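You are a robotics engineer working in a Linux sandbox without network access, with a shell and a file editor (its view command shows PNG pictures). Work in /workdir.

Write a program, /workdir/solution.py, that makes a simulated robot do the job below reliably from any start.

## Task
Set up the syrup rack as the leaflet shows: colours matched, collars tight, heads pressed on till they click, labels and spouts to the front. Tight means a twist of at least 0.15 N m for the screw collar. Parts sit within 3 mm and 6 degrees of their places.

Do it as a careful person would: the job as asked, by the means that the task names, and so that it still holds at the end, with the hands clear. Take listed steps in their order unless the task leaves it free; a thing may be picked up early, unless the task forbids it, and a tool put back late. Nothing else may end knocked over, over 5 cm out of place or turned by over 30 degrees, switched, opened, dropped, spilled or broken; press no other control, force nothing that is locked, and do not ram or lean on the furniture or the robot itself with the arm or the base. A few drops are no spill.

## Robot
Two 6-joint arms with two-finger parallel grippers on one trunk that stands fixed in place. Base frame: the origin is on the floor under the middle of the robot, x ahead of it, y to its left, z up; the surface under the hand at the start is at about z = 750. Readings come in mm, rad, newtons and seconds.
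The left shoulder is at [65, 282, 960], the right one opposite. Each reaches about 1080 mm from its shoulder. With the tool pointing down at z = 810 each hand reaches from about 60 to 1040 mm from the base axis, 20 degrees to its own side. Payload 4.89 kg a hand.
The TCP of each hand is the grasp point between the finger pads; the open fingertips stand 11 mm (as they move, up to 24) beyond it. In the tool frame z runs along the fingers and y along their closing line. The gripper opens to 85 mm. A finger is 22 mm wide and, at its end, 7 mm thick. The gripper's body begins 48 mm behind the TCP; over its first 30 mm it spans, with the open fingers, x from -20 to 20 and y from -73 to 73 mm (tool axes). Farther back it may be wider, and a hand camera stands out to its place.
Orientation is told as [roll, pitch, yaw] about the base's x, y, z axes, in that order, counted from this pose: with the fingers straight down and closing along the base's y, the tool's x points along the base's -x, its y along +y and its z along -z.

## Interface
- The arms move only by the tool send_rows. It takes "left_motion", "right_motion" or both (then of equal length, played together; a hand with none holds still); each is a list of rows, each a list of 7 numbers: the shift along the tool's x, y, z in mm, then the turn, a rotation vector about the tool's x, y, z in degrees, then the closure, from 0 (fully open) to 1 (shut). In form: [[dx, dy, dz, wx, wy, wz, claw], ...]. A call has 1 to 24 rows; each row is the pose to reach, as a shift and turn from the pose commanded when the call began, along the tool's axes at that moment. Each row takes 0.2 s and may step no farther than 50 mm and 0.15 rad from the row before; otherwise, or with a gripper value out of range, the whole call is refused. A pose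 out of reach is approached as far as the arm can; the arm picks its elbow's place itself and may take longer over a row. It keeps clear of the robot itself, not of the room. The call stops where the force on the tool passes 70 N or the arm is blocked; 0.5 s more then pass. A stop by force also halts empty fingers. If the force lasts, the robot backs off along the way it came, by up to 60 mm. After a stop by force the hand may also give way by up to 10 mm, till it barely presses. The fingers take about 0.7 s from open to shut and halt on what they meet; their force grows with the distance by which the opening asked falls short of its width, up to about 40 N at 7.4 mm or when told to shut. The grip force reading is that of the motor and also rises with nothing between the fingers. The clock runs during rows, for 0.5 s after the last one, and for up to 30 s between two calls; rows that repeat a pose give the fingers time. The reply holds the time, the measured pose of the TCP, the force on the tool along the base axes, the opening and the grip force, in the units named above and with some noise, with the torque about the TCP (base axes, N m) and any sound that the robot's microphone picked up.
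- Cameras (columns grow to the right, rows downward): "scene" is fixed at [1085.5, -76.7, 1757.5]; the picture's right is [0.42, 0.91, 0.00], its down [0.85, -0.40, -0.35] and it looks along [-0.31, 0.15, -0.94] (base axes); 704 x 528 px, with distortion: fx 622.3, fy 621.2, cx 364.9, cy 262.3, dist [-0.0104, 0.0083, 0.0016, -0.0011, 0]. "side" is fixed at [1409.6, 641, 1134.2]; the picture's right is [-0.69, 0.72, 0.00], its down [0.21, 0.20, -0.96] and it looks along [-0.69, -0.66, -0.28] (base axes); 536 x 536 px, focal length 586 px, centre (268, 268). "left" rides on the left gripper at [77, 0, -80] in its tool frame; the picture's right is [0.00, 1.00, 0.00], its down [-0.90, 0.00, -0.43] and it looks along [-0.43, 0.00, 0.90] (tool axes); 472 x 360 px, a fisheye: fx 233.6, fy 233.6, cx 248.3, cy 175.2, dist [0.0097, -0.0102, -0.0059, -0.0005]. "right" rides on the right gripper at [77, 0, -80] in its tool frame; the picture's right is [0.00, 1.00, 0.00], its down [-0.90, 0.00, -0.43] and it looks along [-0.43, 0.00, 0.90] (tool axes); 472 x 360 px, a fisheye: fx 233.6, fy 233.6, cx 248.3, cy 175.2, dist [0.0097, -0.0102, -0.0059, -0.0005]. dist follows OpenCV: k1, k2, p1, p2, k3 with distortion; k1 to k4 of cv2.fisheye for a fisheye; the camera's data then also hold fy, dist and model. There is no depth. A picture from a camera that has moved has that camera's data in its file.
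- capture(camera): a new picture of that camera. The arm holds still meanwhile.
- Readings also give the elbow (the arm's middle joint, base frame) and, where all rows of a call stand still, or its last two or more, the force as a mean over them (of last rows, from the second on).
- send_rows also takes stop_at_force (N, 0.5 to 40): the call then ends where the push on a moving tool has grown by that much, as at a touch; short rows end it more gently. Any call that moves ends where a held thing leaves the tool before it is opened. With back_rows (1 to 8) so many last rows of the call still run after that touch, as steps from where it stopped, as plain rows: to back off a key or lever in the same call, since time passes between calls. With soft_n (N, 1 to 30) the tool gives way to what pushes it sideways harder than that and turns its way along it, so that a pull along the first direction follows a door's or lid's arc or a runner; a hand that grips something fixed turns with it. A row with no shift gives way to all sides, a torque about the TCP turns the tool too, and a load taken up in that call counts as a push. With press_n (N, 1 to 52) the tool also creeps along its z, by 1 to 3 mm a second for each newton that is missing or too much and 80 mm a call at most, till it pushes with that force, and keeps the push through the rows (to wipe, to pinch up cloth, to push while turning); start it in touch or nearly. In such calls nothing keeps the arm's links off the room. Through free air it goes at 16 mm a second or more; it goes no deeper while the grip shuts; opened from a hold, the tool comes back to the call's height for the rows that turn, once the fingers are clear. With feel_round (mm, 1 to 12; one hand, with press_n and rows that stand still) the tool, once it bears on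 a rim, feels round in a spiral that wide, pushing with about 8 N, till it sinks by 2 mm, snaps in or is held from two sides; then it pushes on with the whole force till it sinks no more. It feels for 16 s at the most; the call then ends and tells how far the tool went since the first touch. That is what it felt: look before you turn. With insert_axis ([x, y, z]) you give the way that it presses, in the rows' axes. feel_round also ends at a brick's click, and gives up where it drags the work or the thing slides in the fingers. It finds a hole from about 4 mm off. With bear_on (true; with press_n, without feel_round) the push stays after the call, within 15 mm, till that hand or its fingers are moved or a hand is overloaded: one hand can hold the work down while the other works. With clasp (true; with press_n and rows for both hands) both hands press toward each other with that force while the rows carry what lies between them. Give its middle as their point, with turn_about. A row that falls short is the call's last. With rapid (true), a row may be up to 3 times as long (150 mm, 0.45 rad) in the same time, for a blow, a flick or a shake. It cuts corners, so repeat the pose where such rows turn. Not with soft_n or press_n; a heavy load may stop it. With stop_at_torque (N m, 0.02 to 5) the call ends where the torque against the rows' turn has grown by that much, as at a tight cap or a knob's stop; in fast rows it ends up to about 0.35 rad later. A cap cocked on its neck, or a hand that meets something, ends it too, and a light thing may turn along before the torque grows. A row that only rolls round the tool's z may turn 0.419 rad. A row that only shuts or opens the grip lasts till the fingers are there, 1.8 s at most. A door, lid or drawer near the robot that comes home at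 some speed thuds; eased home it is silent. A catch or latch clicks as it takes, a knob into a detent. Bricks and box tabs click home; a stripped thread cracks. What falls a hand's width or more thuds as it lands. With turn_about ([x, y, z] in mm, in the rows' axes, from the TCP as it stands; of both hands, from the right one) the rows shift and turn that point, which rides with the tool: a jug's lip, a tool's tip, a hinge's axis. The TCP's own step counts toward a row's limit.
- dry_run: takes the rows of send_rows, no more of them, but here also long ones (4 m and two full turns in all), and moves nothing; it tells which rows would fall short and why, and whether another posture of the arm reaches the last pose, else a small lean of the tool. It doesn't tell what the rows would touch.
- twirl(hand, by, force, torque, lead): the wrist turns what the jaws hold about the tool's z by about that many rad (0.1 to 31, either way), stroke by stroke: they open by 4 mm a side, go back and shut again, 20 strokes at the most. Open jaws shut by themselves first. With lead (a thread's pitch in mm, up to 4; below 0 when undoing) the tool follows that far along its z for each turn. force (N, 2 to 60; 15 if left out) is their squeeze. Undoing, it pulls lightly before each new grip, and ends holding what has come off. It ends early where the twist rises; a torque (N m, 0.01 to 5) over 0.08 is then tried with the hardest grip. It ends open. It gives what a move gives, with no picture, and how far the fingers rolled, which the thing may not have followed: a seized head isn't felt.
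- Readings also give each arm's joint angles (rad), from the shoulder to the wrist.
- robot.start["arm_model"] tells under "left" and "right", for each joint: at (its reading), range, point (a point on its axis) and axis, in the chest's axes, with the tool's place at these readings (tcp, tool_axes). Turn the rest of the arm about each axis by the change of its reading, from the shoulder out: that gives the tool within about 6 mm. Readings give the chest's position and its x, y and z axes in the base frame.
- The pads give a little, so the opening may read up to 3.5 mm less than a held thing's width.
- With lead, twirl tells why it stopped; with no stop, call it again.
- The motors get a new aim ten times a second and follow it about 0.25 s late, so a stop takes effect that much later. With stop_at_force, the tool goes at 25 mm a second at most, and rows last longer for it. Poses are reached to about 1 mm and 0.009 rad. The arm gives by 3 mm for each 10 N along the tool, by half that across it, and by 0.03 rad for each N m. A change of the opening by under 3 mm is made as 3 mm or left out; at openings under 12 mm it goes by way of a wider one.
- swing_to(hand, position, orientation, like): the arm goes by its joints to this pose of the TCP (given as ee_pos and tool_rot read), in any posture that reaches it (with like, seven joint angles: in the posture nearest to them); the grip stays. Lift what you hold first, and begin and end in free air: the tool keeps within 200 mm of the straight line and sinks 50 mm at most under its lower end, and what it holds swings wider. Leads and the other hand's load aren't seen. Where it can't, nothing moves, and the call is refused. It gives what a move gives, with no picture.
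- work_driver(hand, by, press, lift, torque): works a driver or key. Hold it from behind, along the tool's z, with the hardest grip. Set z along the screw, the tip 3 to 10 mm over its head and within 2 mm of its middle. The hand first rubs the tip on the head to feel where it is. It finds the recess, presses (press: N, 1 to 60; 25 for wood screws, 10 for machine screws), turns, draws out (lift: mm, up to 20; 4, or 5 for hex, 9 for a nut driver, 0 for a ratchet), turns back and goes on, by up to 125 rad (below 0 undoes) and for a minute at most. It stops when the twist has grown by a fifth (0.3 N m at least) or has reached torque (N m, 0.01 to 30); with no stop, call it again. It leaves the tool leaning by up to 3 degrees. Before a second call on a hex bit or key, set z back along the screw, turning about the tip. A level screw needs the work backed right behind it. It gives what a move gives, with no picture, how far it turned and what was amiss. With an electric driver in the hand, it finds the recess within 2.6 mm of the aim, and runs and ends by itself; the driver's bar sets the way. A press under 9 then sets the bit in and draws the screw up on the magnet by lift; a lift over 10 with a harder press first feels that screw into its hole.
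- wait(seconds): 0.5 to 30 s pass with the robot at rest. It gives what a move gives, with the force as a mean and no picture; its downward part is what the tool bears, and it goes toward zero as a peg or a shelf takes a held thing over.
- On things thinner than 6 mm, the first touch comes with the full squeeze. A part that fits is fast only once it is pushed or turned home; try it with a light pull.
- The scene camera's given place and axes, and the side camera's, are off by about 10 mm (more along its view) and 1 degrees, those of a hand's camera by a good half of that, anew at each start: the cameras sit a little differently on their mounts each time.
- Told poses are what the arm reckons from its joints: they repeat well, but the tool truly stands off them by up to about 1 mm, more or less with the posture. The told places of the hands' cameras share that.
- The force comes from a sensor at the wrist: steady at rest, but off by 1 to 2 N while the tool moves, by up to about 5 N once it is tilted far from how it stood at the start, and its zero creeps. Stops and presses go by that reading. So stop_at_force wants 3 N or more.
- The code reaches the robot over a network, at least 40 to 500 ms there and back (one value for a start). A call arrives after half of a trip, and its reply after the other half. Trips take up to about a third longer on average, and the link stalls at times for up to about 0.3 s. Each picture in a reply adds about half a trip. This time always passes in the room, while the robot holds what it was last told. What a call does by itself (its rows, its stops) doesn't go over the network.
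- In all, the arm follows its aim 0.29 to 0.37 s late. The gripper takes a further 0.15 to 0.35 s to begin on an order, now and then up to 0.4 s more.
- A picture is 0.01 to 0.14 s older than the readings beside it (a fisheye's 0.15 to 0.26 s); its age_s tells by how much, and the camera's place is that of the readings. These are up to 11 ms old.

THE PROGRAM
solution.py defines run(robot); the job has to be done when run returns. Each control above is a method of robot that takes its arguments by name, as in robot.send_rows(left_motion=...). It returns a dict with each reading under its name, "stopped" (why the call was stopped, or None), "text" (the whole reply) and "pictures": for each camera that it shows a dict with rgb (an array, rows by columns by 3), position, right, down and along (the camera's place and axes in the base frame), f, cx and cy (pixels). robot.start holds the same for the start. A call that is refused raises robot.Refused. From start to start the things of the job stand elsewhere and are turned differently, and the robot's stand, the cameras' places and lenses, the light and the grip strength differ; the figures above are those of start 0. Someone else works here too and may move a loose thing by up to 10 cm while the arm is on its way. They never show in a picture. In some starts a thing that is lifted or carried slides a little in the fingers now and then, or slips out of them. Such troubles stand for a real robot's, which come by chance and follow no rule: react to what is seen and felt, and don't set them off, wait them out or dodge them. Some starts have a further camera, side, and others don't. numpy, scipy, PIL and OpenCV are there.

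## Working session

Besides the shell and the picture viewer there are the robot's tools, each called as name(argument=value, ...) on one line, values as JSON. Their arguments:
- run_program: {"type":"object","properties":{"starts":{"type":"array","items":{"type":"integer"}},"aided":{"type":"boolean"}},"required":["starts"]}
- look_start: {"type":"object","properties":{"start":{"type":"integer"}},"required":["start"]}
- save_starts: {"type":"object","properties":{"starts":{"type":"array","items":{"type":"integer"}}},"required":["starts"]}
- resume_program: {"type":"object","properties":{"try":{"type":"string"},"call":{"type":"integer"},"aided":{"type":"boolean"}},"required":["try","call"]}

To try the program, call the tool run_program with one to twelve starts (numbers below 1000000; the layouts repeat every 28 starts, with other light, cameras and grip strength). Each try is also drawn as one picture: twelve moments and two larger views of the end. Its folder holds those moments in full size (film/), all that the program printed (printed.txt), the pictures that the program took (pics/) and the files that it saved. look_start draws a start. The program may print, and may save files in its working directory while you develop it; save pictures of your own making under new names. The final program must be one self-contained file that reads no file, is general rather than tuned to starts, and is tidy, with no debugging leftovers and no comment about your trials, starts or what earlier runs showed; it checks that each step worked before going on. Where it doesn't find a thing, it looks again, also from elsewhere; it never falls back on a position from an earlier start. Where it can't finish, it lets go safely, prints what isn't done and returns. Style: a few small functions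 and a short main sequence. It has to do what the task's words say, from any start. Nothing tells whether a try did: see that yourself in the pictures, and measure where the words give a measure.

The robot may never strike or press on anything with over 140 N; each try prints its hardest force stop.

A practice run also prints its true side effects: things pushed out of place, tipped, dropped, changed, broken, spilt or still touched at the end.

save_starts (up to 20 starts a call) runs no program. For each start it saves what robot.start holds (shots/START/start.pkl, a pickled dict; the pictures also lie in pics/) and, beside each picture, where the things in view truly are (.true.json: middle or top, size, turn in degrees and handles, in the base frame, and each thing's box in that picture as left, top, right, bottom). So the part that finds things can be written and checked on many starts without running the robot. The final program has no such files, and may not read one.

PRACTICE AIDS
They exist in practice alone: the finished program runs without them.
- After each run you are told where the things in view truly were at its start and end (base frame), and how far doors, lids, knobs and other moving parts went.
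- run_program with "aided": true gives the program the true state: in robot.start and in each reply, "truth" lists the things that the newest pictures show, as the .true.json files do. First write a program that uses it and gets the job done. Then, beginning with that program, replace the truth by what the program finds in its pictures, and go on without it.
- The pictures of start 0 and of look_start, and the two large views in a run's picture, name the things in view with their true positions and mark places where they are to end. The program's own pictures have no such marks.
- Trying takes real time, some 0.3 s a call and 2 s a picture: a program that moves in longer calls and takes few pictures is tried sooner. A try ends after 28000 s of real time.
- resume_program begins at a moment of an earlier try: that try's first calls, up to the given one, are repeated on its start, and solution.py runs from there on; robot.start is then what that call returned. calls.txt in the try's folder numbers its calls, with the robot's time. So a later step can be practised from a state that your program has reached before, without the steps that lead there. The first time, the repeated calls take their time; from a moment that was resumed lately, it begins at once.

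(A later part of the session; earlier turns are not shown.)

```bash
cd /workdir && wc -l src/*.py && cat src/10_geometry.py src/20_camera.py src/30_shapes.py
```

```text
   67 src/10_geometry.py
   87 src/20_camera.py
  131 src/30_shapes.py
   85 src/35_body.py
   71 src/40_calibration.py
  172 src/45_finding.py
  122 src/50_scene.py
  141 src/60_hand.py
  129 src/70_looking.py
  126 src/80_handling.py
  245 src/90_job.py
 1376 total
import itertools

import cv2
import numpy as np
from scipy.spatial.transform import Rotation

# ---------------------------------------------------------------- poses (4 x 4, mm)

X, Y, Z = np.eye(3)
inv = np.linalg.inv


def shift(x=0.0, y=0.0, z=0.0):
    pose = np.eye(4)
    pose[:3, 3] = x, y, z
    return pose


def turn(axis, degrees):
    return nudge(np.r_[0, 0, 0, np.radians(degrees) * axis])


def nudge(six):
    """The pose made of a shift and a rotation vector."""
    pose = shift(*six[:3])
    pose[:3, :3] = cv2.Rodrigues(np.array(six[3:], float))[0]
    return pose


def six_of(pose):
    return np.r_[pose[:3, 3], Rotation.from_matrix(pose[:3, :3]).as_rotvec()]


def apply(pose, points):
    return points @ np.swapaxes(pose[..., :3, :3], -1, -2) + pose[..., None, :3, 3]


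def length(vectors):
    return np.linalg.norm(vectors, axis=-1)


def unit(vectors):
    return vectors / np.maximum(length(vectors), 1e-9)[..., None]


def dot(a, b):
    return (a * b).sum(-1)


def tilt_of(pose):
    return np.degrees(np.arccos(np.clip(pose[2, 2], -1, 1)))


def heading_of(pose):
    return np.degrees(np.arctan2(pose[1, 0], pose[0, 0]))


def grid(*axes):
    return np.stack(np.meshgrid(*axes, indexing="ij"), -1).reshape(-1, len(axes)).astype(float)


def circle(step):
    return range(0, 360, step)


DOWN = turn(Y, 180)
TABLE = 750.0

# ---------------------------------------------------------------- pictures

# Ranges of log red/green, log green/blue and log brightness, each less that of the table's wood in the shade.
TINTS = {
    "wood": [((-0.08, 0.10), (-0.12, 0.2), (-0.8, 1.2))],
    "cream": [((-0.19, 0.0), (-0.43, -0.25), (-0.25, 2))],
    "orange": [((0.16, 0.5), (-0.25, 0.6), (-1.0, 1.2))],
    "green": [((-1.3, -0.38), (-0.45, 0.05), (-1.0, 1.2))],
    "dark": [((-0.34, -0.04), (-0.72, -0.33), (-4, -0.4)), ((-0.17, -0.02), (-0.48, -0.3), (-4, 0.4))],
    "pale": [((-0.3, 0.0), (-0.64, -0.3), (-0.25, 2))],
}


class View:
    """One picture of a hand's fisheye camera; the balls are the robot, which hides a part of it."""

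    def __init__(self, picture, balls, error):
        self.rgb = np.ascontiguousarray(picture["rgb"])
        self.told = shift(*picture["position"])
        self.told[:3, :3] = np.array([picture["right"], picture["down"], picture["along"]]).T
        self.focal = np.array([picture["f"], picture.get("fy", picture["f"])])
        self.middle = np.array([picture["cx"], picture["cy"]])
        self.bend = np.float32([*picture["dist"][3::-1], 1])
        self.correct(error)
        self.open = self.open_part(*balls)
        self.smooth = cv2.GaussianBlur(self.rgb.astype(np.float32), (0, 0), 0.7)
        self.burnt = np.clip((self.smooth.min(-1) - 225) / 20, 0, 1)
        red, green, blue = np.moveaxis(np.log(self.smooth + 6), -1, 0)
        hues = np.stack([red - green, green - blue, green], -1)
        self.hues, self.tints = hues - self.wood_hue(hues), {}

    def correct(self, error):
        self.pose = self.told @ nudge(error)
        self.eye = self.pose[:3, 3]

    def project(self, points):
        x, y, z = np.moveaxis(((points - self.eye) @ self.pose[:3, :3]).astype(np.float32), -1, 0)
        off = np.maximum(np.hypot(x, y), 1e-6)
        angle = np.minimum(np.arctan2(off, z), 1.4)
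        gain = angle * np.polyval(self.bend, angle * angle) / off
        return np.stack([x * gain, y * gain], -1) * self.focal + self.middle

    def sample(self, image, pixels):
        flat = np.asarray(pixels, np.float32).reshape(-1, 2)
        padded = np.pad(flat, ((0, 512 - len(flat) % 512), (0, 0))).reshape(-1, 512, 2)
        values = cv2.remap(image, padded, None, cv2.INTER_LINEAR, borderMode=cv2.BORDER_REPLICATE)
        return values.reshape(-1, *image.shape[2:])[:len(flat)].reshape(*pixels.shape[:-1], *image.shape[2:])

    def open_part(self, middles, radii):
        rows, columns = self.rgb.shape[:2]
        mask = np.zeros((rows, columns), np.uint8)
        cv2.circle(mask, self.middle.astype(int), int(self.focal[0]), 1, -1)
        ranges = length(middles - self.eye)
        for pixel, radius, away in zip(self.project(middles), radii, ranges):
            if away > 1.5 * radius and np.abs(pixel).max() < 2000:
                cv2.circle(mask, pixel.astype(int), int(3 + 1.1 * self.focal[0] * np.arcsin(radius / away)), 0, -1)
        return cv2.rectangle(mask, (0, 0), (columns - 1, rows - 1), 0, 6)

    def shows(self, pixels):
        return self.sample(self.open, pixels) > 0

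    def pixel_size(self, points):
        return length(points - self.eye) / self.focal[0]

    def wood_hue(self, hues):
        """The colour of the table's wood in the shade, which is the yardstick for all others."""
        pixels = self.project(grid(np.arange(450, 950, 6), np.arange(-600, 600, 6), [TABLE]))
        found = self.sample(hues, pixels[self.shows(pixels)])
        found = found[(np.abs(found[:, 0] - 0.06) < 0.13) & (np.abs(found[:, 1] - 0.44) < 0.16) & (found[:, 2] > 3.6)]
        if len(found) < 30:
            return np.float32([0.06, 0.4, 4.8])
        return np.median(found[found[:, 2] < np.percentile(found[:, 2], 15) + 0.35], 0)

    def tint(self, name):
        """For each pixel, from 0 to 1, how well it goes with that colour."""
        if name not in self.tints:
            low, high = np.moveaxis(np.float32(TINTS[name]), -1, 0)[:, :, None, None]
            beyond = np.maximum(np.maximum(low - self.hues, self.hues - high), 0) / np.float32([0.05, 0.05, 0.2])
            self.tints[name] = np.exp(-dot(beyond, beyond).min(0) / 2)
        return self.tints[name]

    def change(self, these, those, cream=False):
        """The squared difference of colours, in just visible steps; cream has to be brighter or yellower than its ground."""
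        change = (self.sample(self.hues, these) - self.sample(self.hues, those)) / np.float32([0.04, 0.05, 0.05])
        wrong_way = cream & (change[..., 2] < 0) & (change[..., 1] < 1.5)
        return np.where(wrong_way, 0.02 * dot(change, change) + 0.1 * dot(change[..., :2], change[..., :2]), dot(change, change))

# ---------------------------------------------------------------- the things and their shapes

COLOURS = ("cream", "orange", "green")
POCKETS = dict(zip(COLOURS, (-72.0, 0.0, 72.0)))


class Part:
    """A prism with rounded corners (a cylinder by default); without height it is a mark on a face."""

    def __init__(self, width, depth, low, high, radius=None, at=np.eye(4), pale=False):
        self.half = np.array([width, depth, high - low]) / 2
        self.radius = width / 2 if radius is None else radius
        self.at, self.pale, self.solid = at @ shift(z=(low + high) / 2), pale, high > low

    def outline(self, step):
        """Corners of the polygon that stands for the cross-section."""
        angles = np.radians(grid(np.arange(4) * 90, np.linspace(0, 90, 7 if self.radius > 6 else 3)))
        quarter, angle = angles[:, 0] + np.pi / 4, angles.sum(1)
        corners = (np.sign(np.c_[np.cos(quarter), np.sin(quarter)]) * (self.half[:2] - self.radius)
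                   + self.radius * np.c_[np.cos(angle), np.sin(angle)])
        return np.concatenate([np.linspace(a, b, int(np.ceil(length(b - a) / step - 1e-6)), endpoint=False)
                               for a, b in zip(corners, np.roll(corners, -1, 0))])

    def edges(self, step):
        """Short pieces of edge: rows of middle, run and the normals of the two faces that meet there."""
        corners = np.pad(self.outline(step), ((0, 0), (0, 1)))
        runs = np.roll(corners, -1, 0) - corners
        sides, ups, top = unit(np.cross(runs, Z)), np.tile(Z, (len(runs), 1)), self.half[2]
        pieces = [(corners + runs / 2 + top * Z, runs, sides, ups)]
        if self.solid:
            count = int(np.ceil(2 * top / step))
            pieces.append((corners + runs / 2 - top * Z, runs, sides, -ups))
            pieces += [(corners + top * ((2 * k + 1) / count - 1) * Z, ups * 2 * top / count, sides, np.roll(sides, 1, 0))
                       for k in range(count)]
        rows = np.concatenate([np.stack(piece, 1) for piece in pieces])
        rows = rows[dot(rows[:, 2], rows[:, 3]) < 0.9999] @ self.at[:3, :3].T
        rows[:, 0] += self.at[:3, 3]
        return rows

    def balls(self):
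        """Balls (x, y, z, radius) that roughly fill the part."""
        radius = max(self.half.min(), 4)
        spans = np.maximum(self.half - radius, 0)
        middles = grid(*[np.linspace(-span, span, 1 + int(np.ceil(span / radius))) for span in spans])
        return np.c_[apply(self.at, middles), np.full(len(middles), radius)]

    def gap(self, points):
        """Signed distance from points in the part's own frame."""
        over = np.abs(points) - self.half
        flat = over[..., :2] + self.radius
        side = length(np.maximum(flat, 0)) + np.minimum(flat.max(-1), 0) - self.radius
        return np.hypot(np.maximum(side, 0), np.maximum(over[..., 2], 0)) + np.minimum(np.maximum(side, over[..., 2]), 0)


class Shape:
    """Parts, with heights on the axis at which the thing shows its colour, and a radius (mm) that lies outside it there."""

    def __init__(self, step, cores, girth, *parts):
        self.cores, self.girth = np.outer(cores, Z), girth
        self.solids = [part for part in parts if part.solid]
        edges = [part.edges(step) for part in parts]
        self.edges = np.concatenate(edges)
        counts = [len(rows) for rows in edges]
        self.marks = np.repeat([not part.solid for part in parts], counts)
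        self.pale = np.repeat([part.pale for part in parts], counts)
        self.size = length(self.edges[:, 0]).max()
        self.balls = np.concatenate([part.balls() for part in self.solids])

    def outline(self, poses, eye, every=1):
        """The pieces of edge that the eye has in outline: which pose, which piece, place, outward way, length."""
        middles, _, sides, ups = np.moveaxis(self.edges, 1, 0)
        eyes = ((eye - poses[:, :3, 3])[:, None] @ poses[:, :3, :3])[:, 0]
        first, second = eyes @ sides.T - dot(middles, sides), eyes @ ups.T - dot(middles, ups)
        shown = np.where(self.marks, second > 0.35 * length(eyes)[:, None], first * second < 0)
        which, piece = (indices[::every] for indices in np.nonzero(shown))
        across = np.cross(self.edges[piece, 1], unit(eyes[which] - middles[piece]))
        outward = unit(across) * np.sign(dot(across, np.where(self.marks[:, None], -sides, sides + ups)[piece]))[:, None]
        turned = np.stack([middles[piece], outward], 1) @ np.swapaxes(poses[which, :3, :3], 1, 2)
        return which, piece, turned[:, 0] + poses[which, :3, 3], turned[:, 1], length(across)


SHAPES = {
    "rack": Shape(12, [10], 70, Part(229, 85, -17.5, 18, 5),
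                  *[Part(52.5, 52.5, 18, 18, 1, shift(x)) for x in POCKETS.values()]),
    "flask": Shape(9, [-42, 42], 42, Part(49.5, 49.5, -68, 41.5, 6), Part(25.5, 25.5, 41.5, 69), Part(18.3, 18.3, 69, 69)),
    "pump": Shape(5, [0], 16, Part(7, 7, 9.5, 32), Part(15.5, 15.5, -8, 9.5), Part(26, 26, -10, -8, pale=True),
                  Part(15.5, 15.5, -49, -10, pale=True), Part(5, 5, -128, -49, pale=True)),
    "collar": Shape(5, [0], 25, Part(34.3, 34.3, -10, 9.5), Part(16.4, 16.4, 9.5, 9.5)),
    "head": Shape(4, [7], 18, Part(24.5, 24.5, 4, 12), Part(18, 18, -12.5, 4), Part(6.5, 29, 6, 12, 1, shift(y=-25))),
    "board": Shape(16, [0], 170, Part(250, 230, -6, 0, 12), Part(41, 210, 119, 122, 3, shift(-85)),
                   *[Part(30, 5, 0, 119, 1, shift(-85, y)) for y in (-101, 101)]),
    "leaflet": Shape(30, [0], 260, Part(300, 420, -3, 0, 1, turn(Y, 60))),
}


class Thing:
    def __init__(self, kind, colour, pose=None):
        self.kind, self.colour, self.shape, self.pose = kind, colour, SHAPES[kind], pose
        self.sure = self.fell = self.home = self.fast = False  # seen there; dropped; in its place; screwed or snapped on
        self.faces_known = kind not in ("flask", "rack")
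        self.missed_at = []

    def __str__(self):
        return self.kind if self.colour in ("pale", "dark") else f"{self.colour} {self.kind}"

    @property
    def place(self):
        return self.pose[:3, 3]

    def at(self, pose):
        return Thing(self.kind, self.colour, pose)

    def gap(self, points):
        """The distance from each point to the thing; exact only near by."""
        gaps = length(points - self.place) - self.shape.size
        near = gaps < 90
        if near.any():
            gaps[near] = np.min([part.gap(apply(inv(self.pose @ part.at), points[near])) for part in self.shape.solids], 0)
        return gaps

    def hides(self, points, eye):
        """Which points lie behind this thing, seen from the eye."""
        hidden = np.zeros(len(points), bool)
        for part in self.shape.solids:
            into = inv(self.pose @ part.at)
            starts, half = apply(into, points), part.half - [0.3 * part.radius + 0.2] * np.array([1, 1, 0]) - 0.2
            ways = apply(into, eye[None]) - starts + 1e-9
            a, b = (-half - starts) / ways, (half - starts) / ways
            hidden |= np.maximum(np.minimum(a, b).max(1), 0) < np.minimum(np.maximum(a, b).min(1), 1)
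        return hidden
```

```bash
cd /workdir && cat src/35_body.py src/40_calibration.py src/45_finding.py
```

```text
# ---------------------------------------------------------------- the arms' joints and bulk

SIDES = {"right": np.array([1, 1, 1]), "left": np.array([1, -1, 1])}  # the left arm is the right one's mirror image
ARM_BASE = np.array([60, -420, 960])
UPPER_ARM, FOREARM, WRIST_ASIDE, WRIST, TOOL = 425, 392, 134, 100, 242
JOINT_RANGE = np.array([(-2.8, 2.8), (-1.5, 1.85), (0.16, 2.7), (-1.05, 4.6), (0.4, 2.75), (-2.95, 2.95)])


def outward_and_aside(heading):
    cos, sin = np.cos(heading), np.sin(heading)
    return cos * X + sin * Y, cos * Y - sin * X


def forward(side, joints):
    """The tool's pose, and a chain of points from the elbow to the wrist."""
    heading, shoulder, elbow, first, second, roll = np.moveaxis(joints[..., None], -2, 0)
    out, aside = outward_and_aside(heading)
    bend = ARM_BASE + UPPER_ARM * (np.sin(shoulder) * out + np.cos(shoulder) * Z)
    end = bend + FOREARM * (np.sin(shoulder + elbow) * out + np.cos(shoulder + elbow) * Z)
    link = np.cos(shoulder + elbow - first) * out - np.sin(shoulder + elbow - first) * Z
    wrist = end + WRIST_ASIDE * aside + WRIST * link
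    z = np.cos(second) * aside + np.sin(second) * np.cross(aside, link)
    x = -np.cos(roll) * link - np.sin(roll) * np.cross(z, link)
    x, z, place = (vector * SIDES[side] for vector in (x, z, wrist + TOOL * z))
    pose = np.tile(np.eye(4), (*joints.shape[:-1], 1, 1))
    pose[..., :3, :] = np.stack([x, np.cross(z, x), z, place], -1)
    chain = [bend + share * (end - bend) for share in np.linspace(0, 1, 7)]
    chain += [end + WRIST_ASIDE / 2 * aside, end + WRIST_ASIDE * aside, wrist]
    return pose, np.stack(chain, -2) * SIDES[side]


def backward(side, pose):
    """The joint angles for a pose of the tool, elbow up; nan where it is out of reach."""
    x, _, z, place = np.moveaxis(pose[..., :3, :] * SIDES[side][:, None], -1, 0)
    wrist = place - TOOL * z - ARM_BASE
    with np.errstate(invalid="ignore"):
        heading = np.arctan2(wrist[..., 1], wrist[..., 0]) - np.arcsin(WRIST_ASIDE / length(wrist[..., :2]))
        out, aside = outward_and_aside(heading[..., None])
        link = unit(np.cross(z, aside))
        end = wrist - WRIST * link - WRIST_ASIDE * aside
        elbow = np.arccos((dot(end, end) - UPPER_ARM ** 2 - FOREARM ** 2) / (2 * UPPER_ARM * FOREARM))
    shoulder = (np.arctan2(dot(end, out), end[..., 2])
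                - np.arctan2(FOREARM * np.sin(elbow), UPPER_ARM + FOREARM * np.cos(elbow)))
    first = shoulder + elbow - np.arctan2(-link[..., 2], dot(link, out))
    roll = np.arctan2(dot(np.cross(x, link), z), -dot(link, x))
    return np.stack([heading, shoulder, elbow, first, np.arccos(np.clip(dot(z, aside), -1, 1)), roll], -1)


def joint_room(joints):
    """How far (rad) the nearest joint is from the end of its range; negative where the pose can't be had."""
    return np.nan_to_num(np.minimum(joints - JOINT_RANGE[:, 0], JOINT_RANGE[:, 1] - joints).min(-1), nan=-1)


def finger_balls(opening):
    """Balls (x, y, z, radius in the tool's frame) that fill the fingers and their links."""
    half = opening / 2
    tip = np.sqrt(57.5 ** 2 - (half - 5.7) ** 2) - 33
    balls = [(x, half + 4, tip - back, 4) for x in (-7, 0, 7) for back in (4, 11, 18, 25, 32)]
    for x in (-6, 6):
        balls += [(x, half + 9, tip - 43, 9), (x, half + 21, tip - 51, 10), (x, half / 2 + 40, tip / 2 - 62, 13),
                  (x * 1.5, half / 2 + 11, tip / 2 - 58, 11), (x, 55 + half / 8, -64 - half / 2, 15)]
    return np.concatenate([balls, np.array(balls) * [1, -1, 1, 1]])


PALM_BALLS = np.array([(0, y, -68, 20) for y in (-24, 0, 24)] + [(0, 0, z, 44) for z in (-115, -145, -175, -205)])
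CAMERA_BALLS = np.array([(77, -14, -90, 26), (77, 14, -90, 26), (50, 0, -112, 26)])


def body_balls(side, joints, opening, extra=CAMERA_BALLS):
    """Middles and radii of balls that fill the arm from the elbow on."""
    pose, chain = forward(side, joints)
    hand = np.concatenate([finger_balls(opening), PALM_BALLS, extra])
    return np.concatenate([apply(pose, hand[:, :3]), chain], -2), np.r_[hand[:, 3], np.full(chain.shape[-2], 62)]


def tool_pose(side, reply):
    pose = shift(*reply[side + "_ee_pos"])
    pose[:3, :3] = Rotation.from_euler("xyz", reply[side + "_tool_rot"]).as_matrix()
    return pose @ DOWN


def robot_balls(reply):
    both = [body_balls(side, backward(side, tool_pose(side, reply)), reply[side + "_gripper_width"]) for side in SIDES]
    return [np.concatenate(column) for column in zip(*both)]

# ---------------------------------------------------------------- calibration on the grain of the table top

CELL = 1.5
MAP_X, MAP_Y = np.arange(380, 1040, CELL), np.arange(-750, 750, CELL)
MAP = grid(MAP_X, MAP_Y, [TABLE]).reshape(len(MAP_X), len(MAP_Y), 3)


def grain_map(view):
    """The view's fine pattern laid out on the table's plane, and where that is bare wood seen from near by."""
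    pixels = view.project(MAP)
    grain = np.log(view.sample(view.rgb[..., 1].astype(np.float32), pixels) + 10)
    grain = cv2.GaussianBlur(grain, (0, 0), 1.2) - cv2.GaussianBlur(grain, (0, 0), 5)
    grain /= np.sqrt(cv2.GaussianBlur(grain * grain, (0, 0), 5) + 1e-4)
    good = view.shows(pixels) & (view.pixel_size(MAP) < 2.65) & (view.sample(view.tint("wood"), pixels) > 0.1)
    return grain, cv2.erode(good.astype(np.uint8), np.ones((33, 33))) > 0


def match_patch(first, second, u, v, reach, size=14):
    """How far a patch of one map lies off in the other, and the weight matrix of that; None if unsure."""
    wide = size + reach
    scores = cv2.matchTemplate(second[u - wide:u + wide + 1, v - wide:v + wide + 1],
                               first[u - size:u + size + 1, v - size:v + size + 1], cv2.TM_CCOEFF_NORMED)
    m, n = np.unravel_index(scores.argmax(), scores.shape)
    if scores[m, n] < 0.7 or min(m, n) == 0 or max(m, n) == 2 * reach:
        return None
    w = scores[m - 1:m + 2, n - 1:n + 2]
    slope, mixed = np.array([w[2, 1] - w[0, 1], w[1, 2] - w[1, 0]]) / 2, (w[0, 2] + w[2, 0] - w[2, 2] - w[0, 0]) / 4
    bend = np.array([[2 * w[1, 1] - w[2, 1] - w[0, 1], mixed], [mixed, 2 * w[1, 1] - w[1, 2] - w[1, 0]]])
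    if np.linalg.eigvalsh(bend)[0] < 0.015:
        return None
    return CELL * (np.array([m, n]) - reach + np.linalg.solve(bend, slope)), np.linalg.cholesky(bend / 0.1).T


def grain_matches(views, reach):
    """Pairs of views with the rays (in their cameras' axes) that meet the same spot of wood."""
    maps, found = [grain_map(view) for view in views], []
    spots = grid(range(40, len(MAP_X) - 40, 16), range(40, len(MAP_Y) - 40, 16)).astype(int)
    for pair in itertools.combinations(range(len(views)), 2):
        (first, good), (second, also) = maps[pair[0]], maps[pair[1]]
        for u, v in spots[(good & also)[tuple(spots.T)]]:
            match = match_patch(first, second, u, v, reach)
            if match:
                ends = MAP[u, v], MAP[u, v] + [*match[0], 0]
                found.append((pair, [(end - views[k].eye) @ views[k].pose[:3, :3] for k, end in zip(pair, ends)], match[1]))
    return [np.array(column) for column in zip(*found)]


def calibrate(views):
    """How a hand's camera sits off its told place: the error that makes its views agree on the table's grain."""
    told = np.array([view.told for view in views])
    spread = np.r_[[8] * 3, [0.012] * 3, 0.5, [0.2] * 3 * len(views)]  # the camera, the table's height, each view

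    def misfit(x):
        poses = told @ nudge(x[:6])
        eyes, ways = (poses[:, :3, 3] + x[7:].reshape(-1, 3))[pairs], (poses[pairs, :3, :3] @ rays[..., None])[..., 0]
        spots = eyes + ways * ((TABLE + x[6] - eyes[..., 2]) / ways[..., 2])[..., None]
        return (weights @ (spots[:, 0] - spots[:, 1])[:, :2, None]).ravel()

    x = np.zeros(len(spread))
    for reach, scales in ((24, (8, 4, 4, 1.5, 1.5, 1.5, 0.5, 0.5)), (8, (1.5, 1, 0.5)), (3, (0.4, 0.4, 0.4))):
        pairs, rays, weights = grain_matches(views, reach)
        for scale in scales:
            off = misfit(x)
            slopes = np.array([misfit(x + step) - off for step in np.diag(spread * 1e-3)]).T * 1e3
            trust = np.repeat((1 + (length(off.reshape(-1, 2)) / scale) ** 2) ** -2, 2) / (2 * scale) ** 2
            x -= spread * np.linalg.solve(slopes.T @ (slopes * trust[:, None]) + np.eye(len(x)),
                                          slopes.T @ (trust * off) + x / spread)
        for view in views:
            view.correct(x[:6])
    return x[:6]

# ---------------------------------------------------------------- finding things by their outlines

FREE = np.array([20, 20, 20, 0.4, 0.4, 0.4])  # how far a fit may shift (mm) and turn (rad) a thing, by base axis
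STANDING = np.array([20, 20, 0.02, 1e-4, 1e-4, 0.4])


def hidden(points, view, things):
    return np.any([np.zeros(len(points), bool)] + [thing.hides(points, view.eye) for thing in things], 0)


def showing(thing, points, views):
    """The views that have any of these places in sight, and near enough to show the thing's shape."""
    return [view for view in views
            if (view.shows(view.project(points)) & (view.pixel_size(points) < thing.shape.girth / 6)).any()]


def own_colour(thing, view, pixels, piece):
    own = view.sample(view.tint(thing.colour), pixels)
    pale = thing.shape.pale[piece]
    if pale.any():
        own[pale] = view.sample(view.tint("pale"), pixels[pale])
    return own


def evidence(thing, poses, views, others, slack=0.0, every=1):
    """For each pose: how much of the thing's outline the views show, to within the slack (mm), and how much they could."""
    total, weight = np.zeros(len(poses)), np.full(len(poses), 0.3 * thing.shape.size)
    for view in showing(thing, apply(poses[::50], thing.shape.edges[::7, 0]).reshape(-1, 3), views):
        which, piece, points, outward, spans = thing.shape.outline(poses, view.eye, every)
        if len(poses) == 1:
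            clear = ~hidden(points, view, [thing.at(poses[0])] + others)
        else:
            clear = ~hidden(poses[:, :3, 3], view, others)[which]
        size = view.pixel_size(points)
        step = outward * np.maximum(slack, 1.5 * size)[:, None]
        inner, outer = view.project(points - step), view.project(points + step)
        counts = every * spans / np.maximum(size, 1) ** 2 * (clear & view.shows(inner) & view.shows(outer))
        middle, along = (inner + outer) / 2, (inner - outer)[:, ::-1] * [0.5, -0.5]
        own, across = own_colour(thing, view, inner, piece), view.change(inner, outer, str(thing) == "cream head")
        plain = across / (1 + across + 2 * view.change(middle + along, middle - along))
        blind = own * (1 - plain) * view.sample(view.burnt, inner) * view.sample(view.burnt, outer)
        total += np.bincount(which, counts * own * plain, len(poses))
        weight += np.bincount(which, counts * (1 - 0.7 * blind), len(poses))
    return total, weight


def rate(things, views, others):
    """From 0 to 1: how well the views show these things where they are taken to be."""
    total, weight = np.sum([evidence(thing, thing.pose[None], views, [*others, *[o for o in things if o is not thing]])
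                            for thing in things], (0, 2))
    return total / weight


def find_edges(thing, view, others, reach):
    """For the pieces of the outline: place, outward way, how far out (mm) the picture has an edge, and weight."""
    _, piece, points, outward, spans = thing.shape.outline(thing.pose[None], view.eye)
    pixels, size = view.project(points), view.pixel_size(points)
    keep = view.shows(pixels) & ~hidden(points, view, others)
    piece, points, outward, spans, pixels, size = (a[keep] for a in (piece, points, outward, spans, pixels, size))
    reach = np.hypot(reach / size, 1.0)[:, None]
    steps = np.arange(-(np.ceil(4 * reach.max(initial=1)) + 5), np.ceil(4 * reach.max(initial=1)) + 6) / 2
    lines = pixels[:, None] + steps[:, None] * (view.project(points + outward * size[:, None]) - pixels)[:, None]
    colours, own = view.sample(view.smooth, lines), own_colour(thing, view, lines, piece)
    change = colours[:, 5:-3] - colours[:, 3:-5]
    sharp = length(change - 0.5 * change.mean(-1, keepdims=True))
    contrast = sharp / (20 + colours[:, 4:-4].mean(-1))
    peaks = (sharp >= np.roll(sharp, 1, 1)) & (sharp > np.roll(sharp, -1, 1))
    peaks[:, [0, -1]] = False
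    merit = peaks * contrast / (contrast + 0.08) * (0.15 + own[:, :-8]) * (1 - 0.4 * own[:, 8:])
    best, rows = np.clip((merit * np.exp(-(steps[4:-4] / reach) ** 2 / 2)).argmax(1), 1, len(steps) - 10), np.arange(len(points))
    before, at, after = (sharp[rows, best + k] for k in (-1, 0, 1))
    offsets = steps[4:-4][best] + np.clip((after - before) / (4 * np.maximum(2 * at - before - after, 1e-6)), -0.25, 0.25)
    return points, outward, offsets * size, size, merit[rows, best] * spans / size


def fit(thing, pose, views, others, freedom, reach=4.0, axes=np.eye(3), riders=()):
    """The pose near the given one at which the outline, with that of its riders, lies best on the pictures' edges."""
    views = showing(thing, apply(pose, thing.shape.edges[::7, 0]), views)
    moved, centre, both, motion = np.zeros(6), shift(*pose[:3, 3]), np.kron(np.eye(2), axes), np.eye(4)
    for share in (1, 1, 0.7, 0.5, 0.3, 0.2, 0.1, 0.1) if views else ():
        group = [member.at(motion @ member.pose) for member in (thing.at(pose), *riders)]
        points, outward, offsets, size, weights = map(np.concatenate, zip(*[
            find_edges(member, view, group + others, reach * share) for view in views for member in group]))
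        slopes = np.c_[outward, np.cross(points - group[0].place, outward)] @ both * freedom
        doubt, step = np.hypot(0.6 * size, reach * share / 2), np.zeros(6)
        for _ in range(4):
            trust = 0.2 * weights / (doubt ** 2 + (offsets - slopes @ step) ** 2)
            step = np.linalg.solve(slopes.T @ (slopes * trust[:, None]) + np.eye(6),
                                   slopes.T @ (trust * offsets) - moved / freedom)
        moved += step * freedom
        motion = centre @ nudge(both @ moved) @ inv(centre)
    return motion @ pose


def stands_out(thing, points, views, others):
    """In what share of the views that see them these points have the thing's colour, and other colours around."""
    total, count = np.zeros(len(points)), np.full(len(points), 0.3)
    ring = np.array([turn(Z, angle)[:2, 0] for angle in circle(60)])
    for view in views:
        pixels = view.project(points)
        seen = np.flatnonzero(view.shows(pixels))
        seen = seen[~hidden(points[seen], view, others)]
        around = pixels[seen, None] + ring * (thing.shape.girth / view.pixel_size(points[seen]))[:, None, None]
        change = view.change(pixels[seen, None], around, str(thing) == "cream head")
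        total[seen] += view.sample(view.tint(thing.colour), pixels[seen]) * (change / (3 + change)).mean(1)
        count[seen] += 1
    return total / count


def has_room(thing, pose, others):
    points = apply(pose, thing.shape.edges[:, 0])
    inside = np.any([points[:, 2] < TABLE - 6] + [other.gap(points) < -1 for other in others], 0)
    return (inside.mean() < 0.1 and all(length(pose[:3, 3] - place) > 10 for place in thing.missed_at)
            and all(other.gap(pose[None, :3, 3])[0] > 0.3 * thing.shape.girth for other in others))


def spread_out(poses, scores, apart, count):
    """Indices of the best poses, no two of them alike."""
    chosen = []
    for k in np.argsort(-scores)[:600]:
        if len(chosen) < count and all(length(poses[k, :3, 3] - poses[j, :3, 3]) > apart
                                       or length(poses[k, :3, 2] - poses[j, :3, 2]) > 0.6 for j in chosen):
            chosen.append(k)
    return chosen


def search(thing, rests, spots, views, others, step, freedom):
    """The best pose and its rating, out of each way of resting at each spot (x, y, height of the support)."""
    cores = apply(rests, thing.shape.cores).reshape(-1, 3)
    rests = np.repeat(rests, len(thing.shape.cores), 0)
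    heights, level = np.unique(np.round(cores[:, 2] / step) * step, return_inverse=True)
    shares = np.array([stands_out(thing, spots + height * Z, views, others) for height in heights])[level]
    rest, spot = np.unravel_index(np.argsort(-shares, axis=None)[:8000], shares.shape)
    keep = shares[rest, spot] >= 0.4 * shares.max()
    poses = rests[rest[keep]]
    poses[:, :3, 3] += spots[spot[keep]] - cores[rest[keep]] * (X + Y)
    scores = np.concatenate([np.divide(*evidence(thing, some, views, others, 0.7 * step, 3))
                             for some in np.array_split(poses, len(poses) // 2000 + 1)])
    fits = [fit(thing, poses[k], views, others, freedom, step) for k in spread_out(poses, scores, 1.5 * step, 5)]
    ratings = [rate([thing.at(pose)], views, others) * has_room(thing, pose, others) for pose in fits]
    return fits[np.argmax(ratings)], max(ratings)


def resting(shape, turns):
    """Those turns, each lifted so that the shape just touches the level zero."""
    return np.array([shift(z=-apply(pose, shape.edges[:, 0])[:, 2].min()) @ pose for pose in turns])


def label_sign(view, pose, others):
    """How surely (1) or surely not (-1) the front face of a flask at this pose bears two lines of print on paper."""
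    points = apply(pose, grid(np.arange(-10, 11, 4), [-25.2], np.arange(-4, 5, 2), [17, 9, 2, -4, -12]) @ np.eye(3)[[0, 1, 2, 2]])
    pixels = view.project(points).reshape(6, 5, 5, 2)
    above, first, between, second, below = view.sample(view.hues, pixels)[..., 2].mean(0).T
    lines = np.min([above - first, 2 * (between - first), below - second], 0).max()
    paper = view.sample(view.tint("pale"), pixels).mean((0, 1)).min()
    return np.clip(min(lines / 0.018, paper / 0.3) - 1, -1, 1) * face_on(view, pose, points, others)


def plates_sign(view, pose, others):
    """How surely (1) or surely not (-1) the front of a rack at this pose bears the coloured name plates."""
    points = [apply(pose, grid(POCKETS[colour] + np.arange(-20, 21, 10), [-43], [-5, 5])) for colour in ("orange", "green")]
    orange, green = (view.sample(view.hues, view.project(some))[:, 0].mean() for some in points)
    return np.clip((orange - green) / 0.2 - 1, -1, 1) * face_on(view, pose, np.concatenate(points), others)


def face_on(view, pose, points, others):
    """From 0 to 1: how well the view shows these points of a front face."""
    if not view.shows(view.project(points)).all() or hidden(points, view, others).mean() > 0.15:
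        return 0.0
    facing = -dot(unit(view.eye - points.mean(0)), pose[:3, 1])
    return np.clip((facing - 0.15) / view.pixel_size(points).mean() * 7 - 0.3, 0, 1)
```

```bash
cd /workdir && cat src/50_scene.py src/60_hand.py
```

```text
# ---------------------------------------------------------------- what stands where

REGION = (420, 1020), (-640, 640)
STAND_HOLES = grid([-85], [-72, 0, 72], [4])  # in the board's frame: where the tips of the pumps hang
HINT, SEEN, PLAIN = 0.2, 0.33, 0.6  # the ratings from which a thing is worth a look, seen, and seen beyond doubt
MAT = 6  # the height of the draining boards
GROUND = grid(*[np.arange(*span, 5) for span in REGION], [TABLE]).reshape(np.ptp(REGION[0]) // 5, -1, 3)


def turns(headings, tilts=(0,), rolls=(0,)):
    return [turn(Z, a) @ turn(Y, b) @ turn(Z, c) for a, b, c in itertools.product(headings, tilts, rolls)]


STANDS = {"leaflet": turns(range(-30, 31, 6)), "board": turns(range(-30, 31, 6)), "rack": turns(range(0, 180, 8)),
          "flask": turns(range(0, 90, 15)), "pump": turns([0]), "collar": turns([0]), "head": turns(circle(15))}
FALLEN = {"flask": turns(circle(15), (90, 72), (0, 45)) + turns(circle(20), (15, 35, 55), (0, 45)),
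          "pump": turns(circle(4), [85]), "collar": turns([0], (0, 180)) + turns(circle(15), [90]),
          "head": turns(circle(15), (0, 180)) + turns(circle(15), [84], (13, 167))}
SMALL = ("pump", "collar", "head")
STEPS = {"leaflet": 20, "board": 14, "rack": 10, "flask": 10, "pump": 3, "collar": 4, "head": 3.5}


def upright(thing):
    return tilt_of(thing.pose) < 3


class Scene:
    def __init__(self):
        self.leaflet, self.board, self.rack = Thing("leaflet", "pale"), Thing("board", "pale"), Thing("rack", "dark")
        self.flasks, self.pumps, self.heads = ({colour: Thing(kind, colour) for colour in COLOURS[::-1]}
                                               for kind in ("flask", "pump", "head"))
        self.collars = {colour: Thing("collar", "dark") for colour in COLOURS[::-1]}
        self.things = [self.leaflet, self.board, self.rack]
        for group in (self.flasks, self.pumps, self.collars, self.heads):
            self.things += group.values()
        self.room = None

    def besides(self, *these):
        return [thing for thing in self.things if thing.pose is not None and thing not in these]

    def stack(self, colour):
        """What has been put together in that colour's pocket, from the flask up."""
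        return [group[colour] for group in (self.flasks, self.pumps, self.collars, self.heads) if group[colour].home]

    def riders(self):
        return [part for colour in COLOURS for part in self.stack(colour)]

    def searches(self, thing, anywhere):
        """Where and how the thing may rest, the likelier ways first: turns, spots and the freedom of a fit."""
        step, stands = STEPS[thing.kind], STANDS[thing.kind]
        table = grid(*[np.arange(*span, step) for span in REGION], [TABLE])
        if thing.kind == "pump":
            yield stands, apply(self.board.pose, STAND_HOLES), STANDING
        elif thing.kind in SMALL:
            yield stands, apply(self.board.pose, grid(np.arange(-60, 126, step), np.arange(-115, 116, step), [0])), STANDING
        else:
            yield stands, table, FREE if thing.kind == "flask" else STANDING
        if thing.kind == "flask" or (thing.kind in SMALL and anywhere):
            yield FALLEN[thing.kind], table + MAT / 2 * Z * (thing.kind in SMALL), FREE

    def locate(self, thing, views, anywhere=False, near=None, avoid=()):
        """The pose at which the views show the thing best, and how well."""
        carried = self.riders() if thing is self.rack else []
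        others, best, rating = self.besides(thing, *carried), None, 0
        if thing.pose is not None and not thing.fell and near is None:
            best = fit(thing, thing.pose, views, others + carried, STANDING if upright(thing) else FREE)
            rating = rate([thing.at(best)], views, others + carried)
        for ways, spots, freedom in self.searches(thing, anywhere):
            for place in avoid:
                spots = spots[length((spots - place)[:, :2]) > 30]
            if near is not None:
                spots = spots[length((spots - near)[:, :2]) < 35 + thing.shape.girth]
            if len(spots) and (rating < PLAIN or thing.fell):
                found = search(thing, resting(thing.shape, ways), spots, views, others, STEPS[thing.kind], freedom)
                best, rating = found if found[1] > rating + 0.02 else (best, rating)
        return best, rating

    def adopt(self, thing, pose, views):
        """Takes the thing to be there from now on; what stands nearly upright on the table is set quite so."""
        carried = self.riders() if thing is self.rack else []
        stand = resting(thing.shape, turns([heading_of(pose)]))[0]
        support = min((TABLE, TABLE + MAT), key=lambda height: abs(pose[2, 3] - stand[2, 3] - height))
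        if thing.kind in ("flask", "collar", "head") and tilt_of(pose) < (4 if thing.kind == "flask" else 10):
            pose = fit(thing, shift(*pose[:2, 3], support) @ stand, views, self.besides(thing), STANDING)
        if carried and dot(pose[:3, 0], thing.pose[:3, 0]) < 0:
            pose = pose @ turn(Z, 180)
        for part in carried:
            part.pose = pose @ inv(thing.pose) @ part.pose
        thing.pose, thing.sure, thing.fell = pose, True, False
        thing.faces_known = bool(carried) or thing.kind not in ("flask", "rack")

    def find(self, thing, views):
        pose, rating = self.locate(thing, views)
        if rating > SEEN:
            self.adopt(thing, pose, views)
        return rating

    def find_front(self, thing, views):
        """Turns the pose of a flask or the rack so that its front is the side with the label or the name plates."""
        sign, poses = (label_sign, turns(circle(90))) if thing.kind == "flask" else (plates_sign, turns(circle(180)))
        votes = [sum(sign(view, thing.pose @ pose, self.besides(thing)) for view in views) for pose in poses]
        thing.pose = thing.pose @ poses[np.argmax(votes)]
        thing.faces_known = max(votes) - sorted(votes)[-2] > 0.6 and max(votes) > -0.3

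    def map_room(self, views):
        """For each spot of the table, how far it is to anything but bare wood and the things that are known."""
        spots = GROUND.reshape(-1, 3)
        wood, count = np.zeros(len(spots)), np.zeros(len(spots))
        for view in views:
            pixels = view.project(spots)
            seen = view.shows(pixels) & (view.pixel_size(spots) < 3) & ~hidden(spots + 2 * Z, view, self.besides())
            wood, count = wood + seen * view.sample(view.tint("wood"), pixels), count + seen
        under = np.any([thing.gap(spots + 10 * Z) < 8 for thing in (self.rack, *self.flasks.values())
                        if thing.pose is not None and thing.place[2] < TABLE + 60], 0)
        bare = ((wood > 0.3 * count) | under).reshape(GROUND.shape[:2]).astype(np.uint8)
        bare = cv2.morphologyEx(bare, cv2.MORPH_CLOSE, np.ones((3, 3)))
        self.room = 5 * cv2.distanceTransform(np.pad(bare, 1), cv2.DIST_L2, 5)[1:-1, 1:-1]

    def room_at(self, points):
        cells = np.clip(np.round((points - GROUND[0, 0])[..., :2] / 5).astype(int), 0, np.array(self.room.shape) - 1)
        return self.room[cells[..., 0], cells[..., 1]]

# ---------------------------------------------------------------- moving a hand

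OPEN = 85.0
OVERHEAD = TABLE + 185  # a hand and its load stay above this while they travel
SLOPES = np.array([Z] + [Z + slope * turn(Z, angle)[:3, 0] for slope in (0.3, 0.7) for angle in circle(45)])


class Trouble(Exception):
    """A step did not go as planned; it may go better after another look."""


def between(start, end, step):
    """Poses along the straight way, no more than step mm and a small turn apart."""
    way = np.r_[end[:3, 3] - start[:3, 3], six_of(end @ inv(start))[3:]]
    count = int(max(length(way[:3]) / step, length(way[3:]) / (0.003 * step))) + 1
    poses = [nudge(way * k / count) @ shift(*-start[:3, 3]) @ start for k in range(1, count + 1)]
    return [shift(*start[:3, 3]) @ pose for pose in poses]


class Hand:
    def __init__(self, robot, side, scene):
        self.robot, self.side, self.scene, self.reply = robot, side, scene, robot.start
        self.opening = self.parting = OPEN  # the opening asked for now, and the one that frees the load
        self.camera_error = np.zeros(6)
        self.load = self.hold = self.origin = None  # the thing in the fingers, its pose in the tool's frame, where it was
        self.heard = []

    @property
    def pose(self):
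        return tool_pose(self.side, self.reply)

    @property
    def width(self):
        return self.reply[self.side + "_gripper_width"]

    @property
    def push(self):
        return self.reply[self.side + "_wrist_force"][2]

    def send(self, poses, **options):
        """Goes through these poses and comes to rest; tells whether something stopped it."""
        poses, start = [*poses, *[poses[-1]] * 3], self.pose
        for first in range(0, len(poses), 20):
            rows = [[*six_of(inv(start) @ pose) * np.repeat([1, 180 / np.pi], 3), 1 - self.opening / OPEN]
                    for pose in poses[first:first + 20]]
            self.reply = self.robot.send_rows(**{self.side + "_motion": np.array(rows).tolist()}, **options)
            start = poses[min(first + 20, len(poses)) - 1]
            self.heard.append(self.reply.get("heard") or "")
            self.mind_load()
            if self.reply["stopped"]:
                return True
        return False

    def mind_load(self):
        if self.load:
            self.load.pose = self.pose @ self.hold
            if self.width < 3:
                lost, self.load = self.load, None
                lost.sure = False
                raise Trouble(f"the {lost} slipped out of the fingers")

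    def glide(self, pose, step=25):
        if self.send(between(self.pose, pose, step)):
            raise Trouble(f"the {self.side} hand was stopped on its way")

    def settle_at(self, pose):
        self.glide(pose, 15)
        if length(self.pose[:3, 3] - pose[:3, 3]) > 0.3:
            self.glide(pose)

    def feel(self, pose, force, step=1.5):
        """Goes there slowly, unless it touches something; tells whether it did."""
        return self.send(between(self.pose, pose, max(step, length(pose[:3, 3] - self.pose[:3, 3]) / 16)), stop_at_force=force)

    def spread(self, opening):
        self.opening = opening
        self.send([self.pose])

    def let_go(self):
        self.load = None
        self.spread(self.parting)

    def look(self):
        picture = self.robot.capture(camera=self.side)["pictures"][self.side]
        return View(picture, robot_balls(self.reply), self.camera_error)

    def balls(self, joints, opening):
        carried = np.zeros((0, 4))
        if self.load:
            carried = np.c_[apply(self.hold, self.load.shape.balls[:, :3]), self.load.shape.balls[:, 3]]
        return body_balls(self.side, joints, opening, np.r_[CAMERA_BALLS, carried])

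    def clearance(self, joints, opening, things, floor=TABLE):
        """For each posture, the least gap between the arm with its load and these things or the floor."""
        middles, radii = self.balls(joints, opening)
        return (np.min([middles[..., 2] - floor] + [thing.gap(middles) for thing in things], 0) - radii).min(-1)

    def ascent(self, pose, opening, things):
        """Postures that lead up from there on the clearest slope, and the index from which they are overhead."""
        ways = np.tile(pose, (len(SLOPES), 32, 1, 1))
        ways[..., :3, 3] += SLOPES[:, None] * np.arange(0, 480, 15)[:, None]
        best, least = None, np.inf
        for slope, joints in zip(SLOPES, backward(self.side, ways)):
            sound = np.r_[True, (joint_room(joints[1:]) > -0.05) & (np.abs(np.diff(joints, axis=0)).max(1) < 0.5), False]
            joints = joints[:sound.argmin()]
            overhead = self.clearance(joints, opening, [], OVERHEAD) > 0
            if overhead.any():
                first = overhead.argmax()
                gaps = self.clearance(joints[:first + 1], opening, things)
                cost = np.mean(np.maximum(15 - gaps, 0) ** 2) + 4 * length(slope) + max(first + 8 - len(joints), 0)
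                if cost < least:
                    best, least = (joints, first), cost
        if best is None:
            raise Trouble(f"the {self.side} hand has no way up")
        return best

    def route(self, pose):
        """Postures that lead there over the things on the table."""
        if joint_room(backward(self.side, pose)) < -0.05:
            raise Trouble(f"the {self.side} hand can't reach where it has to go")
        things, opening = self.scene.besides(self.load), self.width if self.load else self.opening
        (up, first), (down, last) = (self.ascent(end, opening, things) for end in (self.pose, pose))
        for more in range(0, 16, 3):
            up_part, down_part = up[:first + more + 1], down[:last + more + 1]
            across = np.linspace(up_part[-1], down_part[-1], 2 + int(np.abs(up_part[-1] - down_part[-1]).max() / 0.02))
            gaps = self.clearance(across, opening, things, OVERHEAD - 50)
            if gaps.min() > min(25, gaps[0] - 2, gaps[-1] - 2):
                return np.concatenate([up_part, across, down_part[::-1]])
        raise Trouble(f"the {self.side} hand has no clear way")

    def travel(self, pose):
        way = self.route(pose)
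        poses = forward(self.side, way)[0]
        turned = Rotation.from_matrix(np.swapaxes(poses[:-1, :3, :3], 1, 2) @ poses[1:, :3, :3]).magnitude()
        rows = np.r_[0, np.cumsum(np.maximum(length(np.diff(poses[:, :3, 3], axis=0)) / 38, turned / 0.12) + 1e-9)]
        paces = np.minimum(1, 0.35 * np.arange(1, int(rows[-1]) + 5))
        paces = np.cumsum(np.minimum(paces, paces[::-1]))
        postures = np.array([np.interp(paces * rows[-1] / paces[-1], rows, joint) for joint in way.T]).T
        if self.send(list(forward(self.side, postures)[0])):
            raise Trouble(f"the {self.side} hand was stopped on its way")
```

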